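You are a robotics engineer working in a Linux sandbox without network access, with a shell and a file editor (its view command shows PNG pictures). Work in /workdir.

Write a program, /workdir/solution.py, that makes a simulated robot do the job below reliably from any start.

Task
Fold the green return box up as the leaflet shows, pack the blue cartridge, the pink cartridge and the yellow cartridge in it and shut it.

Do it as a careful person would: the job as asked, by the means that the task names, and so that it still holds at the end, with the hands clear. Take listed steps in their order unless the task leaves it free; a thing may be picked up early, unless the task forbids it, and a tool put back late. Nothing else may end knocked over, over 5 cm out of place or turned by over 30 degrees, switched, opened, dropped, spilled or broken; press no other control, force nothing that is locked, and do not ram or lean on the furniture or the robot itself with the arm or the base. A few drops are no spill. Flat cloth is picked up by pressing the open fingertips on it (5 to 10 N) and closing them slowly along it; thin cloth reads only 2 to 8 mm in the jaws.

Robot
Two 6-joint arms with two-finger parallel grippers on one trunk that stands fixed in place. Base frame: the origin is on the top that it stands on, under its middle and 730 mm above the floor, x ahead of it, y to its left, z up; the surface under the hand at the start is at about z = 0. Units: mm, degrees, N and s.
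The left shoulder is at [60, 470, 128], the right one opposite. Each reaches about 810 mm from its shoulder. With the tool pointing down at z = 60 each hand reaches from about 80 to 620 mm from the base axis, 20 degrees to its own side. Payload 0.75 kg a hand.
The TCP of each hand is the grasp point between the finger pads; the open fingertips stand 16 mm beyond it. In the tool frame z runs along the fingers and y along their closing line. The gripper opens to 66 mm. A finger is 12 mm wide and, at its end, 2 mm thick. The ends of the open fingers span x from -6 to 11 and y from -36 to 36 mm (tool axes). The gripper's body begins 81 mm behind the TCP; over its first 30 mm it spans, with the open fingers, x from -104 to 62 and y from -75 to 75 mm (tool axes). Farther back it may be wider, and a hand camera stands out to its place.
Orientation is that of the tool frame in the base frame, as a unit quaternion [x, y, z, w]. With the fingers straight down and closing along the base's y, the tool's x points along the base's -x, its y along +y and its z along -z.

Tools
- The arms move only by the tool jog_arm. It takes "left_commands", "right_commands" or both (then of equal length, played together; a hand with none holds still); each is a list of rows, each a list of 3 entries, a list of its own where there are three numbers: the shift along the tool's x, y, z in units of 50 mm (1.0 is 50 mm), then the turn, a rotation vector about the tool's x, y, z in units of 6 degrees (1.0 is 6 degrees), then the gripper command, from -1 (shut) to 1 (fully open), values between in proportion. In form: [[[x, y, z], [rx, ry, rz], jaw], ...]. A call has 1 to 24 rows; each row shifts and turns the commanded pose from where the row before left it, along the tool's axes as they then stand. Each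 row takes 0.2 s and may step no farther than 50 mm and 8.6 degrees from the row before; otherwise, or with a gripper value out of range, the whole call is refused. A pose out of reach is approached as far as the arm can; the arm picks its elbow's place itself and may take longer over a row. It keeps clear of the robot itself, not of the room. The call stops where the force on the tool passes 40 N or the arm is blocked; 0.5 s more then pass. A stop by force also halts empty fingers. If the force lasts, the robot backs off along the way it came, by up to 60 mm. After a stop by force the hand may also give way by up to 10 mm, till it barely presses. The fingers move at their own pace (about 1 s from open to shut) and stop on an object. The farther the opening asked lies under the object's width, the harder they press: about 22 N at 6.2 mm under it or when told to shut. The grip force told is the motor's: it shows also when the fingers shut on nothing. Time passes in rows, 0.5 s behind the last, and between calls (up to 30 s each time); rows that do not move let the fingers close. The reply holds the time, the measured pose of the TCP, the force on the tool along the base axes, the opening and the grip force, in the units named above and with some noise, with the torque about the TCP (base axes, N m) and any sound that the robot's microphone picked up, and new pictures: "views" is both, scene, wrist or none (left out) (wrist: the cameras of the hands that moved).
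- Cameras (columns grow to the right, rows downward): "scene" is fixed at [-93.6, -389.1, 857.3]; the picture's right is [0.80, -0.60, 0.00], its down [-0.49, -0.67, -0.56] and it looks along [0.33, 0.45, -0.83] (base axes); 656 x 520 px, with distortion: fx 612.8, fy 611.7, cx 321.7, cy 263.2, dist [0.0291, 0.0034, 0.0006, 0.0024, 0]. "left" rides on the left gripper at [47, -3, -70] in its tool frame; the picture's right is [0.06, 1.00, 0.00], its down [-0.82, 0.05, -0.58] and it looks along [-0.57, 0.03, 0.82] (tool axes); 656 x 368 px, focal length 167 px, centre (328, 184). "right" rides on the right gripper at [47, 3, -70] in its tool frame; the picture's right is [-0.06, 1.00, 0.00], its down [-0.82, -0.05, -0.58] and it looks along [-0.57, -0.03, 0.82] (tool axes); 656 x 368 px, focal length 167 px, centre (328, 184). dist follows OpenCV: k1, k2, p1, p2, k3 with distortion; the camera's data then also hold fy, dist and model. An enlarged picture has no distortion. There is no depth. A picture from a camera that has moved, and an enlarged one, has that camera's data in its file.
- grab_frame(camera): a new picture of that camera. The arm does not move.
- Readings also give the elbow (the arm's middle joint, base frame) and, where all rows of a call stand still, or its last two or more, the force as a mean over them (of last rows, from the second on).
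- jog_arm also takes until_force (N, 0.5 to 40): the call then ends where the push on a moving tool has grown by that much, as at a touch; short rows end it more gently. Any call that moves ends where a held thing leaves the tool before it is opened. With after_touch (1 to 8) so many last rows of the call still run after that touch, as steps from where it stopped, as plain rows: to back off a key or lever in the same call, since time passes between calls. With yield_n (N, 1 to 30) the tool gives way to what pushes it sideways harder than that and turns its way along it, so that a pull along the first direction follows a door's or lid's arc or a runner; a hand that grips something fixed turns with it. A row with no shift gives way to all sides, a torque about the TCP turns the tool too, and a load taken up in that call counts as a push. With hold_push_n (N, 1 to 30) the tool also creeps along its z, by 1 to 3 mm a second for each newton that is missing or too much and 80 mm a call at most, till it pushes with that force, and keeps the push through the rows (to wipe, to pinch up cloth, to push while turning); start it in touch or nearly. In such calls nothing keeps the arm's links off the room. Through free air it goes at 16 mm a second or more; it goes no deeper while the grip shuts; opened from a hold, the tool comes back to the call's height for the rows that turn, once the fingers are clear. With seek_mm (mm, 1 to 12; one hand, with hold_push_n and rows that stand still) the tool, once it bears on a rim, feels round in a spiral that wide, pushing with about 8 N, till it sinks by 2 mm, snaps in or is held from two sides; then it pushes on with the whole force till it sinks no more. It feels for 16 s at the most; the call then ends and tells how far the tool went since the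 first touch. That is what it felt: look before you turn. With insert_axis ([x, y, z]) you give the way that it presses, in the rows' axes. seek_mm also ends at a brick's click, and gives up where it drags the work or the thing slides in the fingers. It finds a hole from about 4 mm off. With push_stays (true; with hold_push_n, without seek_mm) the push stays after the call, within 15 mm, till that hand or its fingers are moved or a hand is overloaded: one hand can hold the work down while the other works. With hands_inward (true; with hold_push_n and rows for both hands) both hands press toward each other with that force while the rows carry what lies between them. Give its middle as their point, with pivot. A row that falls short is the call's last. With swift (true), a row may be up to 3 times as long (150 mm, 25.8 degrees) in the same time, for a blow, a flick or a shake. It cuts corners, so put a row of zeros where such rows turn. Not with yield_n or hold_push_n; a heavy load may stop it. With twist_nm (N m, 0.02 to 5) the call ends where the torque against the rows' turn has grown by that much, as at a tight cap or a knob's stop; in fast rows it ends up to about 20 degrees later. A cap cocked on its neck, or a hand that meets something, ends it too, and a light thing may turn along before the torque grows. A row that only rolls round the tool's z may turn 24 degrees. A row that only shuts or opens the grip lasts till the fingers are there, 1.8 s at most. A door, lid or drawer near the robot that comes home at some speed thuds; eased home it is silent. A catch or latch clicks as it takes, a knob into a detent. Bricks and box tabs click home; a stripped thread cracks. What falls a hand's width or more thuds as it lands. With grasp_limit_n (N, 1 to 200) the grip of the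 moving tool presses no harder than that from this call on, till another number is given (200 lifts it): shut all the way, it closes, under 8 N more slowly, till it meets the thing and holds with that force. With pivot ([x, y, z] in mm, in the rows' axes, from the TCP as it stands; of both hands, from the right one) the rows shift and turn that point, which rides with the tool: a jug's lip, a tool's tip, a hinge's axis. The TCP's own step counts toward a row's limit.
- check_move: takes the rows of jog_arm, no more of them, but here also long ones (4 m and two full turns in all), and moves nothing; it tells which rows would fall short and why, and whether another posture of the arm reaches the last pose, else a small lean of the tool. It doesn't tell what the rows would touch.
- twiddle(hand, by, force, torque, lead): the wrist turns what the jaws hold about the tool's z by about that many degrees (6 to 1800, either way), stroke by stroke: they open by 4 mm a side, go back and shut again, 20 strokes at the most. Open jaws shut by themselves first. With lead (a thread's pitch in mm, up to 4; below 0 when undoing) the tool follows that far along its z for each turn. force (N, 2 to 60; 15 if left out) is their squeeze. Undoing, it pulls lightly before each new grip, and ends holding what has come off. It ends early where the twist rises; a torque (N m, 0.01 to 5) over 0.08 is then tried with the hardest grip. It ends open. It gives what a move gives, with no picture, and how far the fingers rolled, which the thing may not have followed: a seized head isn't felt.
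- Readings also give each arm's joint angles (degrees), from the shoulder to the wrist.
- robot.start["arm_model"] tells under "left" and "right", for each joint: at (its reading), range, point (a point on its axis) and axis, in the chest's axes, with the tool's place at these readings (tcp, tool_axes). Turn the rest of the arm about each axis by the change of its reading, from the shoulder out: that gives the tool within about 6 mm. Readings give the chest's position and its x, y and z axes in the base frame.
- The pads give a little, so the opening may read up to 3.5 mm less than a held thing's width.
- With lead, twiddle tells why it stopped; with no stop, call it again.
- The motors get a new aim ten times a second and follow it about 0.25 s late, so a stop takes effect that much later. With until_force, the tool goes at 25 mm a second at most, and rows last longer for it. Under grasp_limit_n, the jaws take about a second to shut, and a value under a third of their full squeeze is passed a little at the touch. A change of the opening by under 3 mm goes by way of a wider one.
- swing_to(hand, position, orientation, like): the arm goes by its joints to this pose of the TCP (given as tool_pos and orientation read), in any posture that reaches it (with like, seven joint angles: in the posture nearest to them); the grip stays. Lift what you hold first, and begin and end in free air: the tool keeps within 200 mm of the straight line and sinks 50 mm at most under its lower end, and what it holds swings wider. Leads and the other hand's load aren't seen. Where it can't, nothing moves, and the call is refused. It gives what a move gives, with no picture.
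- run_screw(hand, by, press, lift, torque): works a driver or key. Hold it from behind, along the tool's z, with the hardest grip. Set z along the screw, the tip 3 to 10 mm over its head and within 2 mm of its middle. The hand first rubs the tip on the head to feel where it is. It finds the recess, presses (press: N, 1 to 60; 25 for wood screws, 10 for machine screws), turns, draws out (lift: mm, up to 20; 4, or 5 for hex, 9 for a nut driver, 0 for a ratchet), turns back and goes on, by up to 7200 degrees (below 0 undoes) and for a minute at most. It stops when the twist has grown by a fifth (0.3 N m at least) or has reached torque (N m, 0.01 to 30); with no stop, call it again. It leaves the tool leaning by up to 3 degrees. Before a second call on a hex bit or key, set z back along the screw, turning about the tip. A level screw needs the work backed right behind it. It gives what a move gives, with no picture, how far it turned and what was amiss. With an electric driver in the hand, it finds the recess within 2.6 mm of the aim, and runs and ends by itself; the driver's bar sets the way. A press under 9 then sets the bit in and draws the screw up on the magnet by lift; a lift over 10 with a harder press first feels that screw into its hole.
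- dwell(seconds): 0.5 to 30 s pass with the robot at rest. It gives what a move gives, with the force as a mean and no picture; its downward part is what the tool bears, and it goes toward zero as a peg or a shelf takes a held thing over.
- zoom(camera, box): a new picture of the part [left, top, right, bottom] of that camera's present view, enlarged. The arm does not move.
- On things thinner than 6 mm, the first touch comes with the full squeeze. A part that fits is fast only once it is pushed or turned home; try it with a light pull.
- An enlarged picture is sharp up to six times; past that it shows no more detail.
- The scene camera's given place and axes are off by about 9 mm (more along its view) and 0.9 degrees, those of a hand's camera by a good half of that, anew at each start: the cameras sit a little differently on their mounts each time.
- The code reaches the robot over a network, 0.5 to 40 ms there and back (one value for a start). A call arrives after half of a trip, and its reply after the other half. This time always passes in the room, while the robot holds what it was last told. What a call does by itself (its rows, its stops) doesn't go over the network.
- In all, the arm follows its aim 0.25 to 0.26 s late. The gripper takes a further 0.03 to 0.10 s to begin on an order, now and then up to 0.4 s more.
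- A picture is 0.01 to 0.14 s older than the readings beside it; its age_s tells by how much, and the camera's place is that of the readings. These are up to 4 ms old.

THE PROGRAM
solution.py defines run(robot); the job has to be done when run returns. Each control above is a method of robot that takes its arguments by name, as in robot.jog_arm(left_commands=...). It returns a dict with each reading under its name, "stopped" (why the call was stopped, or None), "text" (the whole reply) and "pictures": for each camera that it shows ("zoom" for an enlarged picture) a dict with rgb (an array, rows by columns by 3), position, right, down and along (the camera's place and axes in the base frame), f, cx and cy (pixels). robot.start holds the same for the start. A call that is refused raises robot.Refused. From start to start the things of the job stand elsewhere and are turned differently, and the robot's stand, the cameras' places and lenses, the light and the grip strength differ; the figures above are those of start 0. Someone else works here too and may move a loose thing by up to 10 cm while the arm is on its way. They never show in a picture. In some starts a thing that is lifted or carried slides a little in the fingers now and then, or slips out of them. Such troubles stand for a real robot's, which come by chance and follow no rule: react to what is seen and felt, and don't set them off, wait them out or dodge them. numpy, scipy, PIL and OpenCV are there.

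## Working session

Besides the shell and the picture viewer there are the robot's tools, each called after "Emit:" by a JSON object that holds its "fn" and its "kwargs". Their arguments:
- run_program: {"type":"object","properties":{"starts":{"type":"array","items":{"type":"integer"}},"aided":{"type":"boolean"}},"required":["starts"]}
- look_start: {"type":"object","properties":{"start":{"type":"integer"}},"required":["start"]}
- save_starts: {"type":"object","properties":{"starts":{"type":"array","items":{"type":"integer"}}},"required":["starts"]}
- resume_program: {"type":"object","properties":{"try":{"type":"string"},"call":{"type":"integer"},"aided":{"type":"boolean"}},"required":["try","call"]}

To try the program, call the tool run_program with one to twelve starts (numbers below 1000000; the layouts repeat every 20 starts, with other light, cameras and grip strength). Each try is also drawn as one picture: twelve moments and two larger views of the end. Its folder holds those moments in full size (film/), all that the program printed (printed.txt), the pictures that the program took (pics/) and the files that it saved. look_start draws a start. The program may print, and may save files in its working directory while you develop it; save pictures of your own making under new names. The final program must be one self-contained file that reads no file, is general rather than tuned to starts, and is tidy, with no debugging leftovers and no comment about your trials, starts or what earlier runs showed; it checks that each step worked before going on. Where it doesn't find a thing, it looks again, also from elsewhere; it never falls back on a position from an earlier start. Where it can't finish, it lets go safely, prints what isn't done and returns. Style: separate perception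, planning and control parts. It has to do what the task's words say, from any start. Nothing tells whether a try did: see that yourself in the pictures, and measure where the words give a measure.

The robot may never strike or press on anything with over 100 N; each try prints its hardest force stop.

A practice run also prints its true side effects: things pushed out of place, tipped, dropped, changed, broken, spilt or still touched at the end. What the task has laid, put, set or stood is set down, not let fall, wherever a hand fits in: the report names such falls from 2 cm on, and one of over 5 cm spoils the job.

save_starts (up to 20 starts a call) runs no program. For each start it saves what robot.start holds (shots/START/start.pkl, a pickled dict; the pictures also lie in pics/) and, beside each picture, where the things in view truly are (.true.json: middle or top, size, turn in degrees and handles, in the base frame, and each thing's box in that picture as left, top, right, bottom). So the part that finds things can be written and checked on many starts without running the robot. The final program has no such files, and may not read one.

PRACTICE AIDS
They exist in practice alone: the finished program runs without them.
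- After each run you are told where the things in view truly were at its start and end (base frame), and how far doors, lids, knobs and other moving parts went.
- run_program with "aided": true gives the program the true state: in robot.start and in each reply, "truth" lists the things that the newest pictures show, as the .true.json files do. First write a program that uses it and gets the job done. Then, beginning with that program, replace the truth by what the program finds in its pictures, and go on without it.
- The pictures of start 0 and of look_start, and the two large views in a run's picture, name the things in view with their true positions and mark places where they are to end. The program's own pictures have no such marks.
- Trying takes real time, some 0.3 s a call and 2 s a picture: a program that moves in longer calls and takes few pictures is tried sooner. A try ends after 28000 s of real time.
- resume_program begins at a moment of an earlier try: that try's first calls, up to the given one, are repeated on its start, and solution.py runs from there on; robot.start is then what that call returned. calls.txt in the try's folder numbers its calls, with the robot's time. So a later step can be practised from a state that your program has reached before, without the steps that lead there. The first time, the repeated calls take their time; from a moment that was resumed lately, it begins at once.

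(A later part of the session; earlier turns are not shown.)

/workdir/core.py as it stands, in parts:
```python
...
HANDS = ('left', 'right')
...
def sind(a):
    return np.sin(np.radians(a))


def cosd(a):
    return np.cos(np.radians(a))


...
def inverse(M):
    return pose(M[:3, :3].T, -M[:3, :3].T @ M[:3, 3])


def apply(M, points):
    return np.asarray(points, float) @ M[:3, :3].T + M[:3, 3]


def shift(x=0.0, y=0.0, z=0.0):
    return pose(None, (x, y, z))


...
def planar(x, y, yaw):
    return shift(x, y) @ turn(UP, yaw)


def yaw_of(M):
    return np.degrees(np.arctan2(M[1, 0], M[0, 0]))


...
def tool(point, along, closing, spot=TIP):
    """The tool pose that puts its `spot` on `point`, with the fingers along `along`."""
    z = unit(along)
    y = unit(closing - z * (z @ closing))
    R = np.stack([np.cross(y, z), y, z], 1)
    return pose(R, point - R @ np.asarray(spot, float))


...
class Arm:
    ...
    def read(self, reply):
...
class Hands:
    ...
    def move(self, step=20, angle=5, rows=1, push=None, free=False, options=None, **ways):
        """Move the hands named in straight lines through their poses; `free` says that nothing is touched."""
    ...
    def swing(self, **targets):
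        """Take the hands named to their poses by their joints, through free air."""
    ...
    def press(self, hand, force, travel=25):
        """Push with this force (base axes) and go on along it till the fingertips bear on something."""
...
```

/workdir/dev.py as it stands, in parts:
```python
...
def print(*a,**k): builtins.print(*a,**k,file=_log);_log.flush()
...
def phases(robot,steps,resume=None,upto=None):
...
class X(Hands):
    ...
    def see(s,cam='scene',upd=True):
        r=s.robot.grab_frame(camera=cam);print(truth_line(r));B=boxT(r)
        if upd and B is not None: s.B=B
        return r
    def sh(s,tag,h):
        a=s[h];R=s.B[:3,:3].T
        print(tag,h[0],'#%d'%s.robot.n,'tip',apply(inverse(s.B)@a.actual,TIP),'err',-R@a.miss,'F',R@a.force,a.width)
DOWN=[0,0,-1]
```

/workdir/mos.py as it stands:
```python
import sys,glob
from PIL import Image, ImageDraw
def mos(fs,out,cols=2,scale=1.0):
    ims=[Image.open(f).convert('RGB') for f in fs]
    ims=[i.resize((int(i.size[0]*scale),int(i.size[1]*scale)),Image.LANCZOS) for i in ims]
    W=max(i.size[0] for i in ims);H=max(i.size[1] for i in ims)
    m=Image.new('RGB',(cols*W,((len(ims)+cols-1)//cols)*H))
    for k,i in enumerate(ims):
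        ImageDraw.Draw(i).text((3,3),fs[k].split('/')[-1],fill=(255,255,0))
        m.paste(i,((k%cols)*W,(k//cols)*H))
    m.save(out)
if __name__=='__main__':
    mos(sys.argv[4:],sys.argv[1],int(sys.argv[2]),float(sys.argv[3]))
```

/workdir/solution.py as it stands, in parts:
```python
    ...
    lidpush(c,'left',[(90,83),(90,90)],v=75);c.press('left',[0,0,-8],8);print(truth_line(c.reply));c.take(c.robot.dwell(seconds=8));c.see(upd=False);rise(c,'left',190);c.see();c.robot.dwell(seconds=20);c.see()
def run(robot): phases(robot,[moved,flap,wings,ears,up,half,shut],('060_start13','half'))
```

```bash
cd /workdir; cat lay.py | head -30; python - <<'EOF'
import json,glob,pickle,numpy as np
for s in range(20):
    T={}
    for f in glob.glob(f'shots/{s}/pics/*.true.json'):
        d=json.load(open(f));d=d if isinstance(d,list) else d.get('things',d)
        for t in d: T[t['name']]=t
    if s==0: print(T['leaflet'],T['blue cartridge'],list(T)[-8:])
    g=lambda n:(f"({T[n]['centre'][0]:.0f},{T[n]['centre'][1]:.0f},{T[n]['yaw']:.0f})" if n in T else '-')
    st=pickle.load(open(f'shots/{s}/start.pkl','rb'))
    print(s,g('green return box'),'leaf',g('leaflet'),g('blue cartridge'),g('pink cartridge'),g('yellow cartridge'),np.round(st['pictures']['scene']['position']),np.round(st['arm_model']['left']['point'][0]),np.round(st['arm_model']['right']['point'][0]))
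EOF
python mos.py v/a.png 5 0.5 $(for s in $(seq 0 19); do ls shots/$s/pics/*scene.png; done)
```

```text
import json,pickle,numpy as np,cv2,glob
from t import half
S=0.33
ims=[]
for s in range(20):
    im=np.full((330,400,3),255,'u1')
    P=lambda p:(np.array([200-np.array(p)[...,1]*S,290-np.array(p)[...,0]*S]).T).astype('i4')
    th={}
    for f in glob.glob(f'shots/{s}/pics/*.true.json'):
        for t in json.load(open(f))['things']: th[t['name']]=t
    st=pickle.load(open(f'shots/{s}/start.pkl','rb'))
    for n,t in th.items():
        if 'yaw' in t and 'centre' in t:
            a=np.radians(t['yaw']);R=np.array([[np.cos(a),-np.sin(a)],[np.sin(a),np.cos(a)]])
            if n=='green return box': q=np.array(half+[(-x,y) for x,y in half[::-1]])
            else: q=np.array([[1,1],[1,-1],[-1,-1],[-1,1]])*np.array(t['size'][:2])/2
            col={'green return box':(0,150,0),'blue cartridge':(255,0,0),'pink cartridge':(200,0,255),'yellow cartridge':(0,180,220)}.get(n,(80,80,80))
            cv2.polylines(im,[P(q@R.T+t['centre'][:2])],True,col,1)
    for h in('left','right'):
        p=np.array(st['arm_model'][h]['point'][0])[:2];cv2.circle(im,tuple(P(p).tolist()),int(65*S),(0,0,0),1);cv2.circle(im,tuple(P(p).tolist()),int(600*S),(200,200,200),1)
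    cv2.circle(im,(200,290),15,(0,0,0),1)
    c=st['pictures']['scene']['position'];cv2.circle(im,tuple(P(np.array(c[:2])).tolist()),3,(0,0,255),-1)
    cv2.putText(im,str(s),(3,15),0,0.5,(0,0,0));cv2.rectangle(im,(0,0),(399,329),(0,0,0))
    ims.append(im);print(s,np.round(c),st['arm_model']['left']['point'][0],st['chest position'],th['leaflet']['centre'] if 'leaflet' in th else None,th['leaflet']['yaw'] if 'leaflet' in th else None)
cv2.imwrite('v/a.png',np.vstack([np.hstack(ims[i:i+4]) for i in range(0,20,4)]))
print(st['arm_model']['left'])
{'name': 'leaflet', 'centre': [550.0, 201.0, 133.0], 'size': [420.0, 193.0, 265.0], 'yaw': -88.0, 'tilt': 0, 'foot_top_z': [0.0, 265.0], 'box': [232, 159, 507, 339]} {'name': 'blue cartridge', 'centre': [410.0, -207.0, 8.0], 'size': [66.0, 39.0, 16.0], 'yaw': 98.0, 'tilt': 0, 'foot_top_z': [0.0, 16.0], 'box': [133, 132, 180, 155]} ['leaflet', 'green return box front wall', 'green return box wall top', 'green return box back wall', 'green return box inner wall', 'green return box right lid wing', 'green return box lid', 'green return box left side']
0 (179,153,6) leaf (550,201,-88) (410,-207,98) (358,-98,-127) (194,-164,111) [ -94. -389.  857.] [ 60. 470. -48.] [  60. -470.  -48.]
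1 (263,135,17) leaf (605,168,-93) (178,-237,156) (350,-104,66) (184,-110,-118) [  17. -469.  823.] [ 60. 470. -48.] [  60. -470.  -48.]
2 (208,85,50) leaf (602,117,-89) (220,-245,104) (341,-148,17) (535,-198,-174) [-312.  792. 1525.] [ 60. 470. -48.] [  60. -470.  -48.]
3 (143,134,-21) leaf (514,120,-90) (234,-64,-19) (347,15,167) (217,-208,133) [-135. -570. 1102.] [ 60. 470. -48.] [  60. -470.  -48.]
4 (269,260,-24) leaf (588,192,-92) (314,-14,104) (138,5,-15) (293,-169,165) [-156. -297.  750.] [ 60. 470. -48.] [  60. -470.  -48.]
5 (170,244,-27) leaf - (109,-15,76) (340,45,-50) (393,-133,39) [-116. -146. 1336.] [ 60. 470. -48.] [  60. -470.  -48.]
6 (251,197,-153) leaf - (179,-54,145) (449,-160,108) (306,-235,64) [ -1. 201. 981.] [ 60. 470. -48.] [  60. -470.  -48.]
7 (170,201,1) leaf (568,192,-91) (228,-38,-15) (249,-237,-133) (379,-103,-108) [-504. -636.  845.] [ 60. 470. -48.] [  60. -470.  -48.]
8 (297,162,-6) leaf (572,243,-77) (301,-99,-115) (100,-127,77) (481,-157,-130) [ 230. -635.  586.] [ 60. 470. -48.] [  60. -470.  -48.]
9 (288,145,-12) leaf (566,114,-102) (138,-47,5) (329,-310,-168) (185,-206,171) [-660. -530.  858.] [ 60. 470. -48.] [  60. -470.  -48.]
10 (146,195,22) leaf (448,250,-92) (137,-206,113) (268,-20,158) (174,-74,20) [-165. -353.  845.] [ 60. 470. -48.] [  60. -470.  -48.]
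11 (260,186,4) leaf (582,293,-96) (184,-15,140) (377,-103,21) (377,-188,-173) [-230. -444.  678.] [ 60. 470. -48.] [  60. -470.  -48.]
12 (221,225,69) leaf (513,152,-91) (154,15,-103) (243,-45,45) (302,-203,-94) [-176. -571.  639.] [ 60. 470. -48.] [  60. -470.  -48.]
13 (295,174,-7) leaf (598,319,-88) (189,-112,153) (448,-62,85) (424,-152,16) [ -73. -444.  767.] [ 60. 470. -48.] [  60. -470.  -48.]
14 (228,49,32) leaf (613,800,-90) (240,-210,145) (201,-347,20) (339,-371,88) [-269.  790. 1028.] [ 60. 470. -48.] [  60. -470.  -48.]
15 (88,271,0) leaf (423,99,-98) (124,-195,-71) (228,-219,-2) (152,-39,16) [-402. -367.  682.] [ 60. 470. -48.] [  60. -470.  -48.]
16 (142,131,-10) leaf (555,201,-91) (61,-136,-29) (370,148,23) (383,-41,111) [-536. -472.  982.] [ 60. 470. -48.] [  60. -470.  -48.]
17 (210,177,-2) leaf (608,239,-91) (233,-133,-77) (146,-84,35) (438,-67,-160) [-460.  891.  847.] [ 60. 470. -48.] [  60. -470.  -48.]
18 (161,222,-8) leaf (545,180,-88) (376,-16,96) (284,-186,72) (247,-68,158) [ -52. -458.  745.] [ 60. 470. -48.] [  60. -470.  -48.]
19 (270,44,20) leaf (553,123,-91) (238,-247,-177) (115,-129,-128) (443,-140,19) [-156. -402.  814.] [ 60. 470. -48.] [  60. -470.  -48.]
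```

View /workdir/v/a.png

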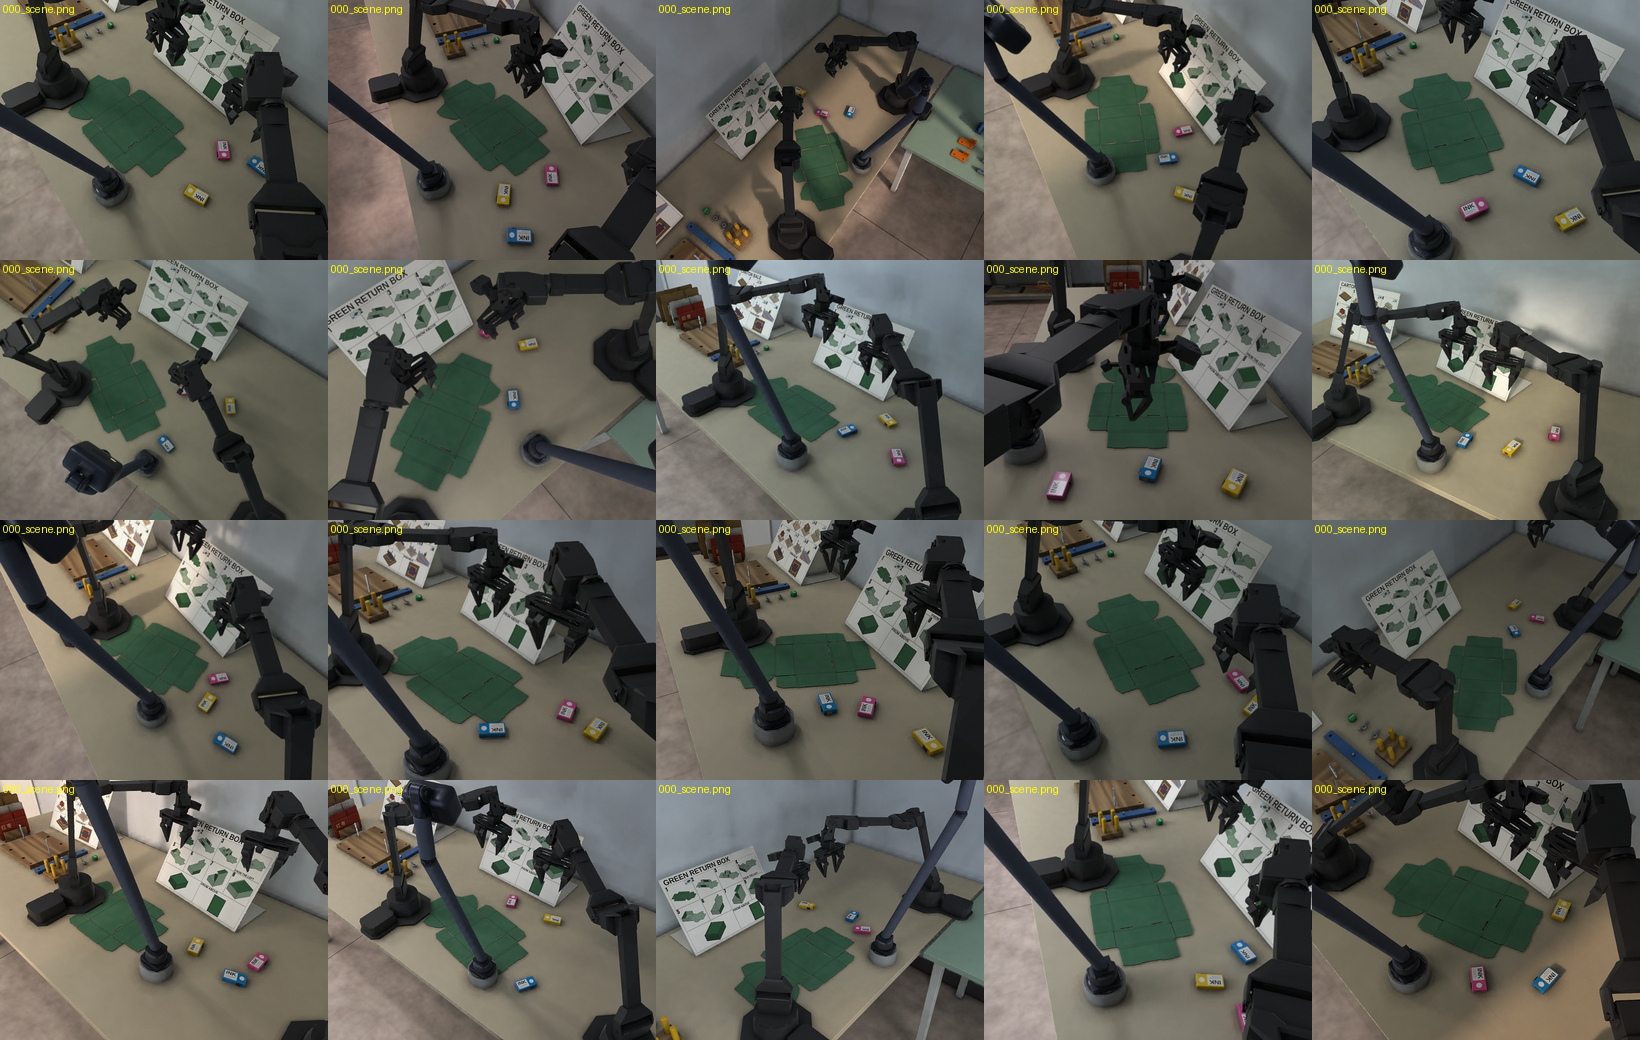

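```bash
cd /workdir && cat t.py t2.py | cut -c1-260; df -h . | tail -1; python - <<'EOF'
import pickle,numpy as np
st=pickle.load(open('shots/13/start.pkl','rb'))
print([k for k in st]);
for c,p in st['pictures'].items(): print(c,{k:(v if k!='rgb' else v.shape) for k,v in p.items()})
print(st['arm_model']['left'])
EOF
cat runs/054_start13/pics/497_left.json | tr -d ' \n'
```

```text
from lib0 import *
exec(open('kin.py').read())
from scipy.optimize import least_squares
from scipy.spatial import cKDTree
half=[(0,-183.5),(28,-183.5),(29,-186.5),(63,-186.5),(64,-183.5),(76,-183.5),(79,-126.3),(79,-120.5),(83,-120.5),(83,-117.3),(128.5,-117.3),(138.5,-97),(138.5,-59),(140.5,-59),(140.5,59),(138.5,59),(138.5,97),(128.5,117.3),(84.5,117.3),(84.5,59),(82.5,59),(82.
slot=[(27,-57.3),(65,-57.3),(65,-52),(27,-52),(27,-57.3)]
pts=[];nrm=[]
for poly in(half,slot):
  for sg in(1,-1):
    for a,b in zip(poly[:-1],poly[1:]):
        a=np.array(a)*[sg,1];b=np.array(b)*[sg,1];L=np.linalg.norm(b-a)
        for t in np.arange(0,L,0.5): pts.append(a+(b-a)*t/L);nrm.append([(b-a)[1]/L,-(b-a)[0]/L])
pts=np.array(pts);nrm=np.array(nrm);tree=cKDTree(pts)
def camT(p): 
    u,_,v=np.linalg.svd(np.stack([p['right'],p['down'],p['along']],1));return T(u@v,p['position'])
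def contour(p):
    im=cv2.GaussianBlur(p['rgb'].astype('f4'),(0,0),0.8);g=(im[...,1]-im[...,0])/(im[...,1]+im[...,0]+10)
    m=g>0.09
    v=im.max(2);dark=(~m)&(v<60);dark=cv2.morphologyEx(dark.astype('u1'),cv2.MORPH_OPEN,np.ones((5,5)));dark=cv2.dilate(dark,np.ones((9,9)))>0
    e=m&~(cv2.erode(m.astype('u1'),np.ones((3,3)))>0)&~dark
    y,x=np.nonzero(e);gy,gx=np.gradient(g);n=np.c_[gx[y,x],gy[y,x]];k=np.linalg.norm(n,axis=1)+1e-6
    return np.c_[x,y]-n/k[:,None]*np.clip((g[y,x]-0.09)/k,-1,1)[:,None]
def back(C,p,uv):
    d=np.c_[(uv[:,0]+.5-p['cx'])/p['f'],(uv[:,1]+.5-p['cy'])/p['f'],np.ones(len(uv))]@C[:3,:3].T
    t=(3-C[2,3])/np.minimum(d[:,2],-1e-3);return (C[:3,3]+d*t[:,None])[:,:2],t
def fit(C0,p):
    uv=contour(p);x=np.zeros(6);mk=lambda x:T(rv(x[:3])@C0[:3,:3],C0[:3,3]+x[3:])
    for sc in[12,12,8,8,5,5,3,3,2,1,1,.6,.6]:
        P,t=back(mk(x),p,uv);d,i=tree.query(P);ok=(d/t*p['f']<3*sc+1)&(t<400)
        w=p['f']/t[ok]
        f=lambda x:np.r_[((back(mk(x),p,uv[ok])[0]-pts[i[ok]])*nrm[i[ok]]).sum(1)*w,x[:3]*20,x[3:]*.1]
        x=least_squares(f,x,loss='cauchy',f_scale=sc,max_nfev=5,x_scale=[.01]*3+[1]*3).x
    return mk(x),ok.sum(),np.median(np.abs(f(x)))
if __name__=='__main__':
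  st,data=pickle.load(open('runs/005_start13/cal.pkl','rb'))
  B=T(rvd([0,0,1],-7.15),[295,174,0]);out=[]
  for h,cmd,r in data:
    p=r['pictures'][h];C0=inv(B)@camT(p);C,n,res=fit(C0,p)
    M=meas(r,h);Mt=B@C@inv(camT(p))@M
    ch=Chain(st,h)
    print(h,n,'%.2f'%res,'dR',np.degrees(logm(Mt[:3,:3]@M[:3,:3].T)),'dRtool',np.degrees(logm(M[:3,:3].T@Mt[:3,:3])),'dp',Mt[:3,3]-M[:3,3],'q',np.degrees(qof(r,h)).round(),'fk %.1f %.1f'%dist(ch.fk(qof(r,h)),M))
    out.append((h,qof(r,h),M,Mt,n))
  pickle.dump((st,out),open('calfit.pkl','wb'))
from lib0 import *
exec(open('kin.py').read())
from scipy.optimize import least_squares
st,out=pickle.load(open('calfit.pkl','rb'))
def grav(ch,q):
    M,P,A=ch.fk(q,True)
    # masses: upper arm, forearm, wrist, hand
    ms=[(1,0.8,(P[1]+P[2])/2),(2,0.32,(P[2]+P[3])/2),(3,0.41,(P[3]+P[4])/2),(4,0.12,(P[4]+P[5])/2),(5,0.6,(M@[-15,0,-100,1])[:3])]
    t=np.zeros(6)
    for k,m,c in ms:
        for j in range(k+1): t[j]+=A[j]@np.cross((c-P[j])/1000,[0,0,-9.81*m])
    return t
np.set_printoptions(precision=2)
for h in HANDS:
    ch=Chain(st,h);D=[o for i,o in enumerate(out) if o[0]==h and i!=1]
    G=[grav(ch,o[1]) for o in D]
    for mode in range(4):
        def f(x,pr=False):
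            r=[]
            for (_,q,M,Mt,n),g in zip(D,G):
                dq=x[:6]+(mode>0)*x[12:18]*g+(mode>1)*x[18:24]*np.tanh(g/0.05)
                X=ch.fk(q+np.radians(dq))@inv(ch.fk(q))@M@T(rv(np.radians(x[6:9])),x[9:12])
                if mode>2: X=T(rv(np.radians(x[24:27])),x[27:30])@X
                r.append(np.r_[X[:3,3]-Mt[:3,3],3*np.degrees(logm(X[:3,:3]@Mt[:3,:3].T))])
            if pr: return np.array(r)
            return np.r_[np.ravel(r),x[:9]*.3,x[9:12]*.1,x[12:]*.5]
        x=least_squares(f,np.zeros(30)).x
        print(h,mode,'rms',f(x,True).std(0),'\n   off',x[:6],'cam',x[6:12],'comp',x[12:18],'bl',x[18:24],x[24:] if mode>2 else '')
        if mode==2: print(np.c_[f(x,True),G].round(1))
/dev/vda        252G  2.0G   80G   3% /
['stopped', 'text', 'clock', 'left_tool_pos', 'left_orientation', 'left_contact_force', 'left_torque', 'left_gripper_width', 'left_grasp_force', 'left_joint angles', 'left_elbow', 'right_tool_pos', 'right_orientation', 'right_contact_force', 'right_torque', 'right_gripper_width', 'right_grasp_force', 'right_joint angles', 'right_elbow', 'chest position', 'chest axes', 'pictures', 'arm_model']
scene {'position': array([ -72.6, -444.3,  766.9]), 'right': array([ 0.8629, -0.5054,  0.    ]), 'down': array([-0.3648, -0.6229, -0.692 ]), 'along': array([ 0.3497,  0.5972, -0.7219]), 'f': 696.0, 'cx': 321.7, 'cy': 263.2, 'fy': 694.9, 'dist': array([0.0291, 0.0034, 0.0006, 0.0024, 0.    ]), 'model': 'radial', 'age_s': 0.044, 'rgb': (520, 656, 3)}
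right {'position': array([ 270.4, -149.1,  275.1]), 'right': array([ 0.053 ,  0.9985, -0.0188]), 'down': array([ 0.8236, -0.033 ,  0.5661]), 'along': array([ 0.5646, -0.0455, -0.8241]), 'f': 166.8, 'cx': 328.0, 'cy': 184.0, 'age_s': 0.05, 'rgb': (368, 656, 3)}
left {'position': array([339.3, 157.7, 274.5]), 'right': array([-0.0548,  0.9983,  0.0152]), 'down': array([0.8251, 0.0367, 0.5638]), 'along': array([ 0.5624,  0.0434, -0.8257]), 'f': 166.8, 'cx': 328.0, 'cy': 184.0, 'age_s': 0.04, 'rgb': (368, 656, 3)}
{'at': [43.53, 18.79, 0.0, 69.08, 0.04, 93.38, 43.22], 'range': [[-175.0, 175.0], [-104.0, 70.0], [0.0, 0.0], [2.0, 178.0], [-175.0, 175.0], [-105.0, 126.0], [-175.0, 175.0]], 'point': [[60.0, 470.0, -48.0], [60.0, 470.0, 0.0], [60.0, 470.0, 0.0], [170.9, 364.6, 264.9], [315.8, 227.0, 272.3], [388.3, 158.1, 276.0], [386.6, 159.7, 171.3]], 'axis': [[0.0, 0.0, -1.0], [0.6888, 0.725, 0.0], [0.0, 0.0, 0.0], [0.6888, 0.725, 0.0], [-0.7245, 0.6883, -0.0371], [0.6888, 0.725, -0.0007], [0.0164, -0.0146, 0.9998]], 'slides': [False, False, False, False, False, False, False], 'tcp': [385.1, 161.0, 76.3], 'tool_axes': [[-0.9999, 0.0045, 0.0156], [0.0048, 0.9999, 0.0145], [-0.0156, 0.0146, -0.9998]]}
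{"position":[239.9,33.9,255.0],"right":[0.0519,-0.9974,0.05],"down":[-0.7938,-0.0109,0.6081],"along":[-0.6061,-0.0711,-0.7922],"f":166.8,"cx":328.0,"cy":184.0,"age_s":0.041}
```

```bash
cd /workdir && python mos.py v/a.png 3 0.8 shots/{0,2,6,9,15}/pics/000_left.png shots/8/pics/000_right.png runs/050_start13/pics/{543,544}_left.png runs/054_start13/pics/497_left.png 2>&1 | tail -1; ls runs/050_start13/pics | grep left.png
```

```text
FileNotFoundError: [Errno 2] No such file or directory: 'runs/050_start13/pics/543_left.png'
533_left.png
535_left.png
537_left.png
539_left.png
544_left.png
```

View /workdir/v/a.png

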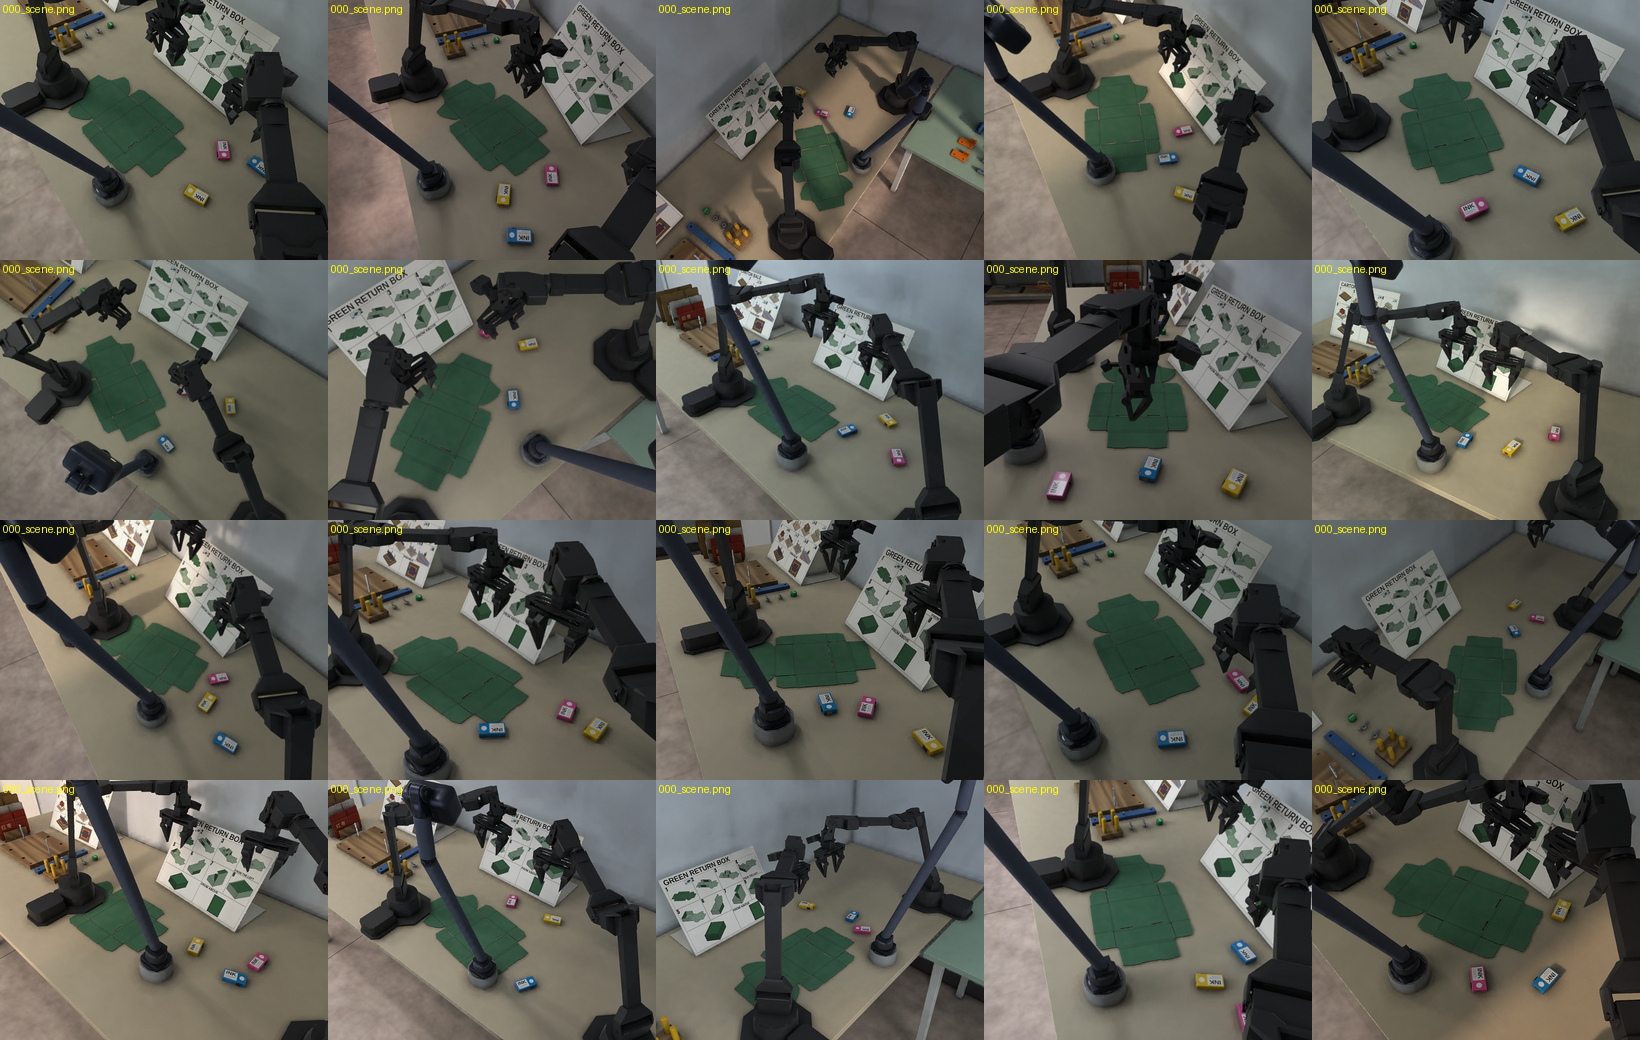

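```bash
cd /workdir && grep -o "^half=.*" t.py | cut -c230-; python mos.py v/a.png 3 0.8 shots/{0,2,6,9,15}/pics/000_left.png shots/8/pics/000_right.png runs/050_start13/pics/{533,544}_left.png runs/054_start13/pics/497_left.png
```

```text
117.3),(84.5,59),(82.5,59),(82.5,119.7),(78.5,119.7),(78.5,126),(86,126.5),(98,134),(110,149),(127,180),(127,205),(78.5,225),(78.5,232.6),(73,232.6),(61,281.6),(0,281.6)]
```

View /workdir/v/a.png

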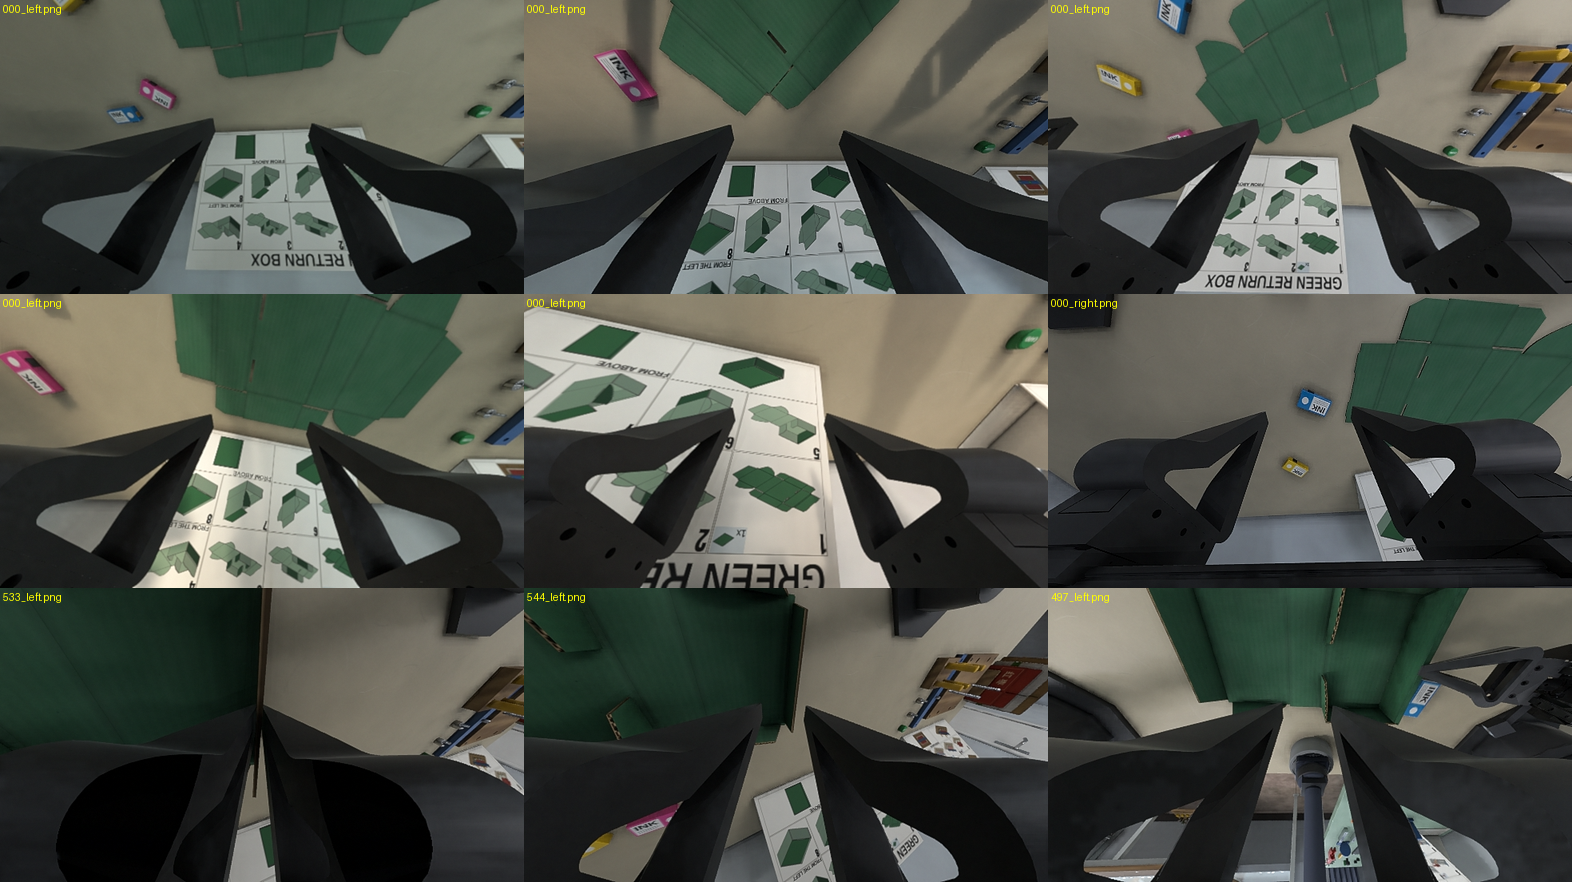

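```bash
cd /workdir && for r in 024 039 040 042 043 044; do echo "## $r"; python - $r <<'EOF'
import sys,re
s=open(f'runs/{sys.argv[1]}_start13/solution.py').read()
run=s[s.rindex('def run(robot)'):];names=re.search(r'\[(.*?)\]',run).group(1).split(',')
for n in names:
    m=list(re.finditer(r'^def %s\(c\):.*?(?=^def |\Z)'%n.strip(),s,re.S|re.M))
    if m and 'pass' not in m[-1].group(0)[:40]: print(m[-1].group(0).rstrip()[:900])
EOF
done
python - <<'EOF'
import json,glob,pickle,numpy as np,cv2
exec(open('core.py').read())
ims=[]
for s in (4,13,19,1,10,18):
    T={t['name']:t for f in glob.glob(f'shots/{s}/pics/*.true.json') for t in json.load(open(f))['things']}['leaflet']
    p=pickle.load(open(f'shots/{s}/start.pkl','rb'))['pictures']['scene']
    L=planar(*T['centre'][:2],T['yaw']);u,v=np.meshgrid(np.arange(-240,240,1.),np.arange(330,-40,-1.));a=27
    P=apply(L,np.stack([u,-96.5+v*sind(a),v*cosd(a)],-1).reshape(-1,3))-p['position'];z=P@p['along']
    ims.append(cv2.remap(p['rgb'],(P@p['right']/z*p['f']+p['cx']).reshape(u.shape).astype('f4'),(P@p['down']/z*p['f']+p['cy']).reshape(u.shape).astype('f4'),1)[...,::-1])
cv2.imwrite('v/a.png',np.vstack([np.hstack(ims[:3]),np.hstack(ims[3:])]))
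EOF
```

```text
## 024
def drag(c):
    H=lambda B,z:B@tool([0,0,z],DOWN,[0,1,0])
    c.swing(right=tool([200,-250,200],DOWN,[0,1,0]))
    c.move(left=H(c.B,100),free=True);c.sh('above','left');c.move(left=H(c.B,8),free=True,step=10);c.sh('low','left');c.settle('left');c.sh('settled','left')
    print(c.press('left',[0,0,-8]));c.sh('pressed','left')
    for x,y,w in((150,-20,0),(200,60,0),(200,60,0),(200,60,0)):
        c.move(left=planar(x,y,w)@inverse(c.B)@c['left'].goal,step=10,angle=3);c.sh('dragged','left');c.see()
    c.move(left=shift(z=2)@c['left'].actual,push=dict(left=[0,0,0]),rows=3)
    c.move(left=H(c.B,100),free=True);c.sh('up','left');c.see()
def rs(c):
    c['left'].opening=0
    c.swing(left=c.bt([130,60,100],lean(-24,0),[1,0,0]))
    hold(c,-20)
    L=lambda x,z,t=24,y=-10,ly=0:c.bt([x,y,z],lean(-t,-ly),[1,0,0])
    def A(t,r,*a,**k): return L(81.5+r*cosd(t)+2*sind(t),1.5+r*sind(t)-2*cosd(t),*a,**k)
    c.move(left=L(152,30),free=True);c.move(left=L(150,10),free=True,step=5);c.move(left=L(146,4),step=2,free=True);c.settle('left');c.sh('over','left')
    print(c.press('left',[0,0,-2]));c.sh('touch','left');z0=apply(c['left'].actual,TIP)[2]
    c.move(left=L(141,z0),step=2,push=dict(left=c.bv([-5,0,-1.5])));c.sh('edge','left')
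    c.move(left=L(140,z0+8),step=2);c.sh('lift','left');c.see(upd=False)
    c.move(left=[A(t,58) for t in (15,20,25,30)],step=3,push=dict(left=c.bv([-2,0,0])));c.sh('lift','left');c.see(upd=False)
    c.move(left=[A(t,52) for t in (35,40,45,50,55,60)],step=5,push=dict(left=[0,0,0]));c.sh('60','left');
## 039
def pried(c):
    c.see();pry(c,'left',[81.5,0,0],[1,0,0],59,40,'right side');pry(c,'left',[-81.5,20,0],[-1,0,0],59,40,'left side')
def sides(c):
    c.swing(left=c.bt([110,30,100],DOWN,[1,0,0]))
    for s in(1,-1):
        holdh(c,'right',-20*s,-40);c.see();n=SN[s]+' side'
        sweep(c,'left',[81.5*s,25,0],[s,0,0],59,ang(c.reply,n),163,n,8);rise(c,'left');rise(c,'right',40)
    c.see()
def ears(c):
    holdh(c,'right',0,-110);c.see()
    for s in(1,-1): ear(c,'left',s,1)
    park(c,'right');c.see();holdh(c,'left',0,120);c.see()
    for s in(1,-1): ear(c,'right',s,-1)
    park(c,'left');c.see()
def iw(c):
    pry(c,'right',[0,-126.3,0],[0,-1,0],57.2,40,'inner wall')
def creased(c):
    c.swing(right=c.bt([0,-190,120],lean(0,10),[0,1,0]));pin(c,'left',0,38,40);c.see();crease(c,'right')
def raised(c): lift(c,'right')
## 040
def held(c):
    c.swing(right=c.bt([0,-190,120],lean(0,10),[0,1,0]));pin(c,'left',0,38,40);c.see()
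def braked(c): brake(c,'right')
## 042
def raised(c): cup0(c,'right')
def cupped(c):
    h='right';cup(c,h,[(105,35)],42)
    rise(c,'left',40);c.move(left=shift(y=70,z=60)@c['left'].goal);c.see()
    cup(c,h,[(120,30),(135,26),(150,22),(160,19),(170,17),(180,16)]);c.grip(h,0);print(c[h].width);c.see();c.grip(h,30);rise(c,h);c.see()
## 043
def cupped(c):
    h='right';cup(c,h,[(105,35)],42)
    rise(c,'left',40);c.move(left=shift(y=70,z=60)@c['left'].goal);c.see()
    cup(c,h,[(120,30),(135,26),(150,22),(160,19)]);c.see()
def sq(c):
    h='right';a=c[h];f=1 if (inverse(c.B)@a.goal)[1,1]>0 else -1
    M=lambda z,t,op:c.bt(np.array([0,-63,z]),lean(0,t),[0,f,0],(2.5,-f*op/2,16))
    L=lambda s:print(s,a.width,c.reply[h+'_grasp_force'],a.miss,apply(inverse(c.B)@a.actual,TIP),truth_line(c.reply))
    c.move(right=M(8,0,28),step=3);c.settle(h);L('low')
    a.opening=0;c.move(right=M(10,0,14),rows=4);c.grip(h,0);L('shut')
    for z,t in[(14,0),(20,0),(28,0),(28,8),(10,0)]:
        c.move(right=M(z,t,10),rows=3);L((z,t))
    c.see();c.grip(h,60);c.see();rise(c,h);c.see()
## 044
def top(c):
    h='right';a=c[h];a.opening=0
    M=lambda z:c.bt(np.array([0,-56,z]),DOWN,[1,0,0])
    c.swing(right=M(110));c.move(right=M(72),step=8,free=True);c.settle(h)
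    for F in(5,12,20,28):
        c.press(h,[0,0,-F]);print(F,apply(inverse(c.B)@a.actual,TIP),a.force,truth_line(c.reply))
    print(c.reply['text'])
    rise(c,h);c.see()
    print(c.reply['truth'])
```

View /workdir/v/a.png

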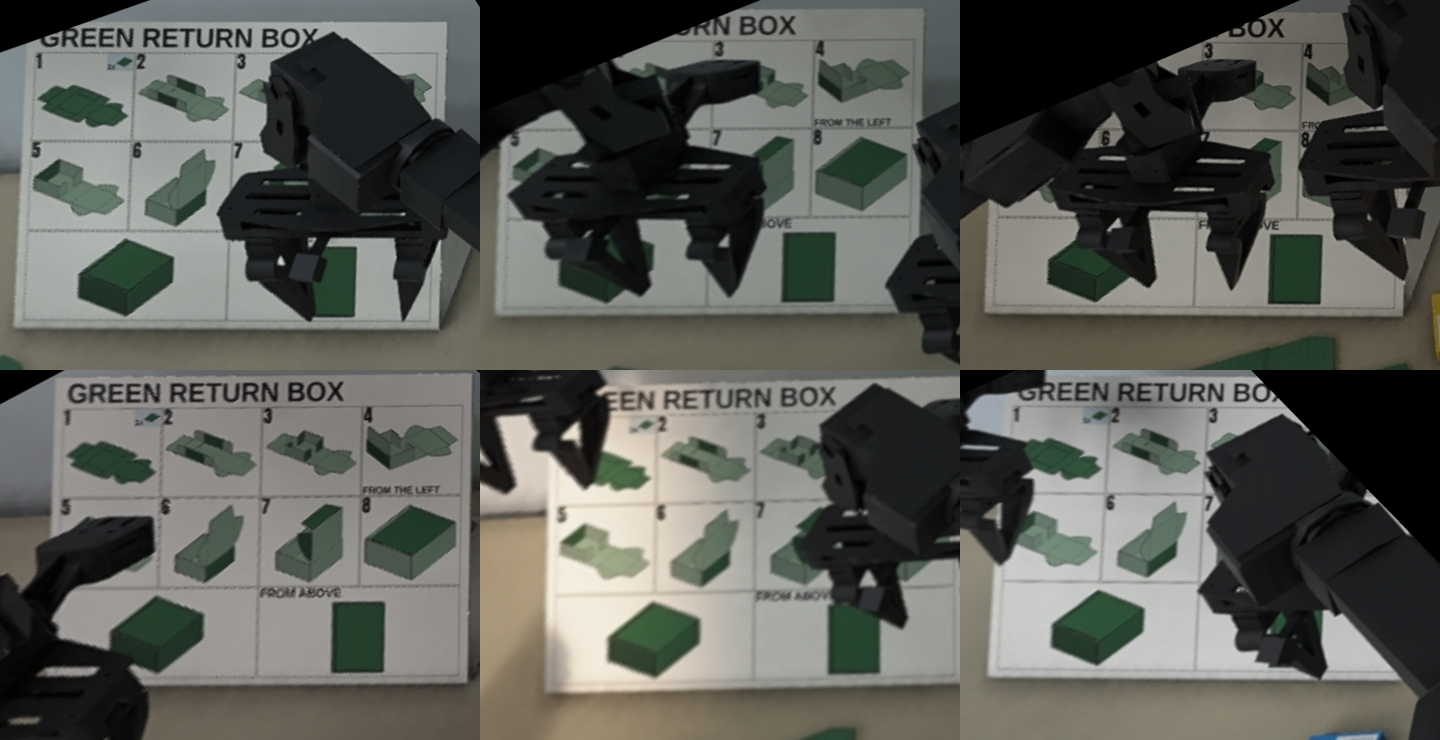

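```bash
cd /workdir && cat > e9.py <<'EOF'
def drag(c):
    for h in HANDS: c[h].offsets*=0
    H=lambda B,z:B@tool([0,0,z],DOWN,[0,1,0])
    c.move(left=shift(x=-90)@c['left'].goal,right=shift(x=-90,y=-80)@c['right'].goal)
    c.swing(left=H(c.B,100));c.move(left=H(c.B,20),free=True,step=10)
    print(c.press('left',[0,0,-8],35));c.sh('pressed','left');c.see()
    x,y,w=c.B[0,3],c.B[1,3],yaw_of(c.B)
    for T in([(120,215,0),(150,170,0),(150,170,0),(120,60,0),(150,170,0)] if y>180 else [(180,150,-10),(200,100,0),(200,100,0),(150,80,0),(200,100,0)]):
        c.move(left=planar(*T)@inverse(c.B)@c['left'].goal,step=10,angle=3);c.sh(str(T),'left');c.see()
    c.move(left=shift(z=2)@c['left'].actual,push=dict(left=[0,0,0]),rows=3)
    c.move(left=H(c.B,100),free=True);c.see()
def run(robot): phases(robot,[drag])
EOF
./mk e9.py
```

```text
(no output)
```

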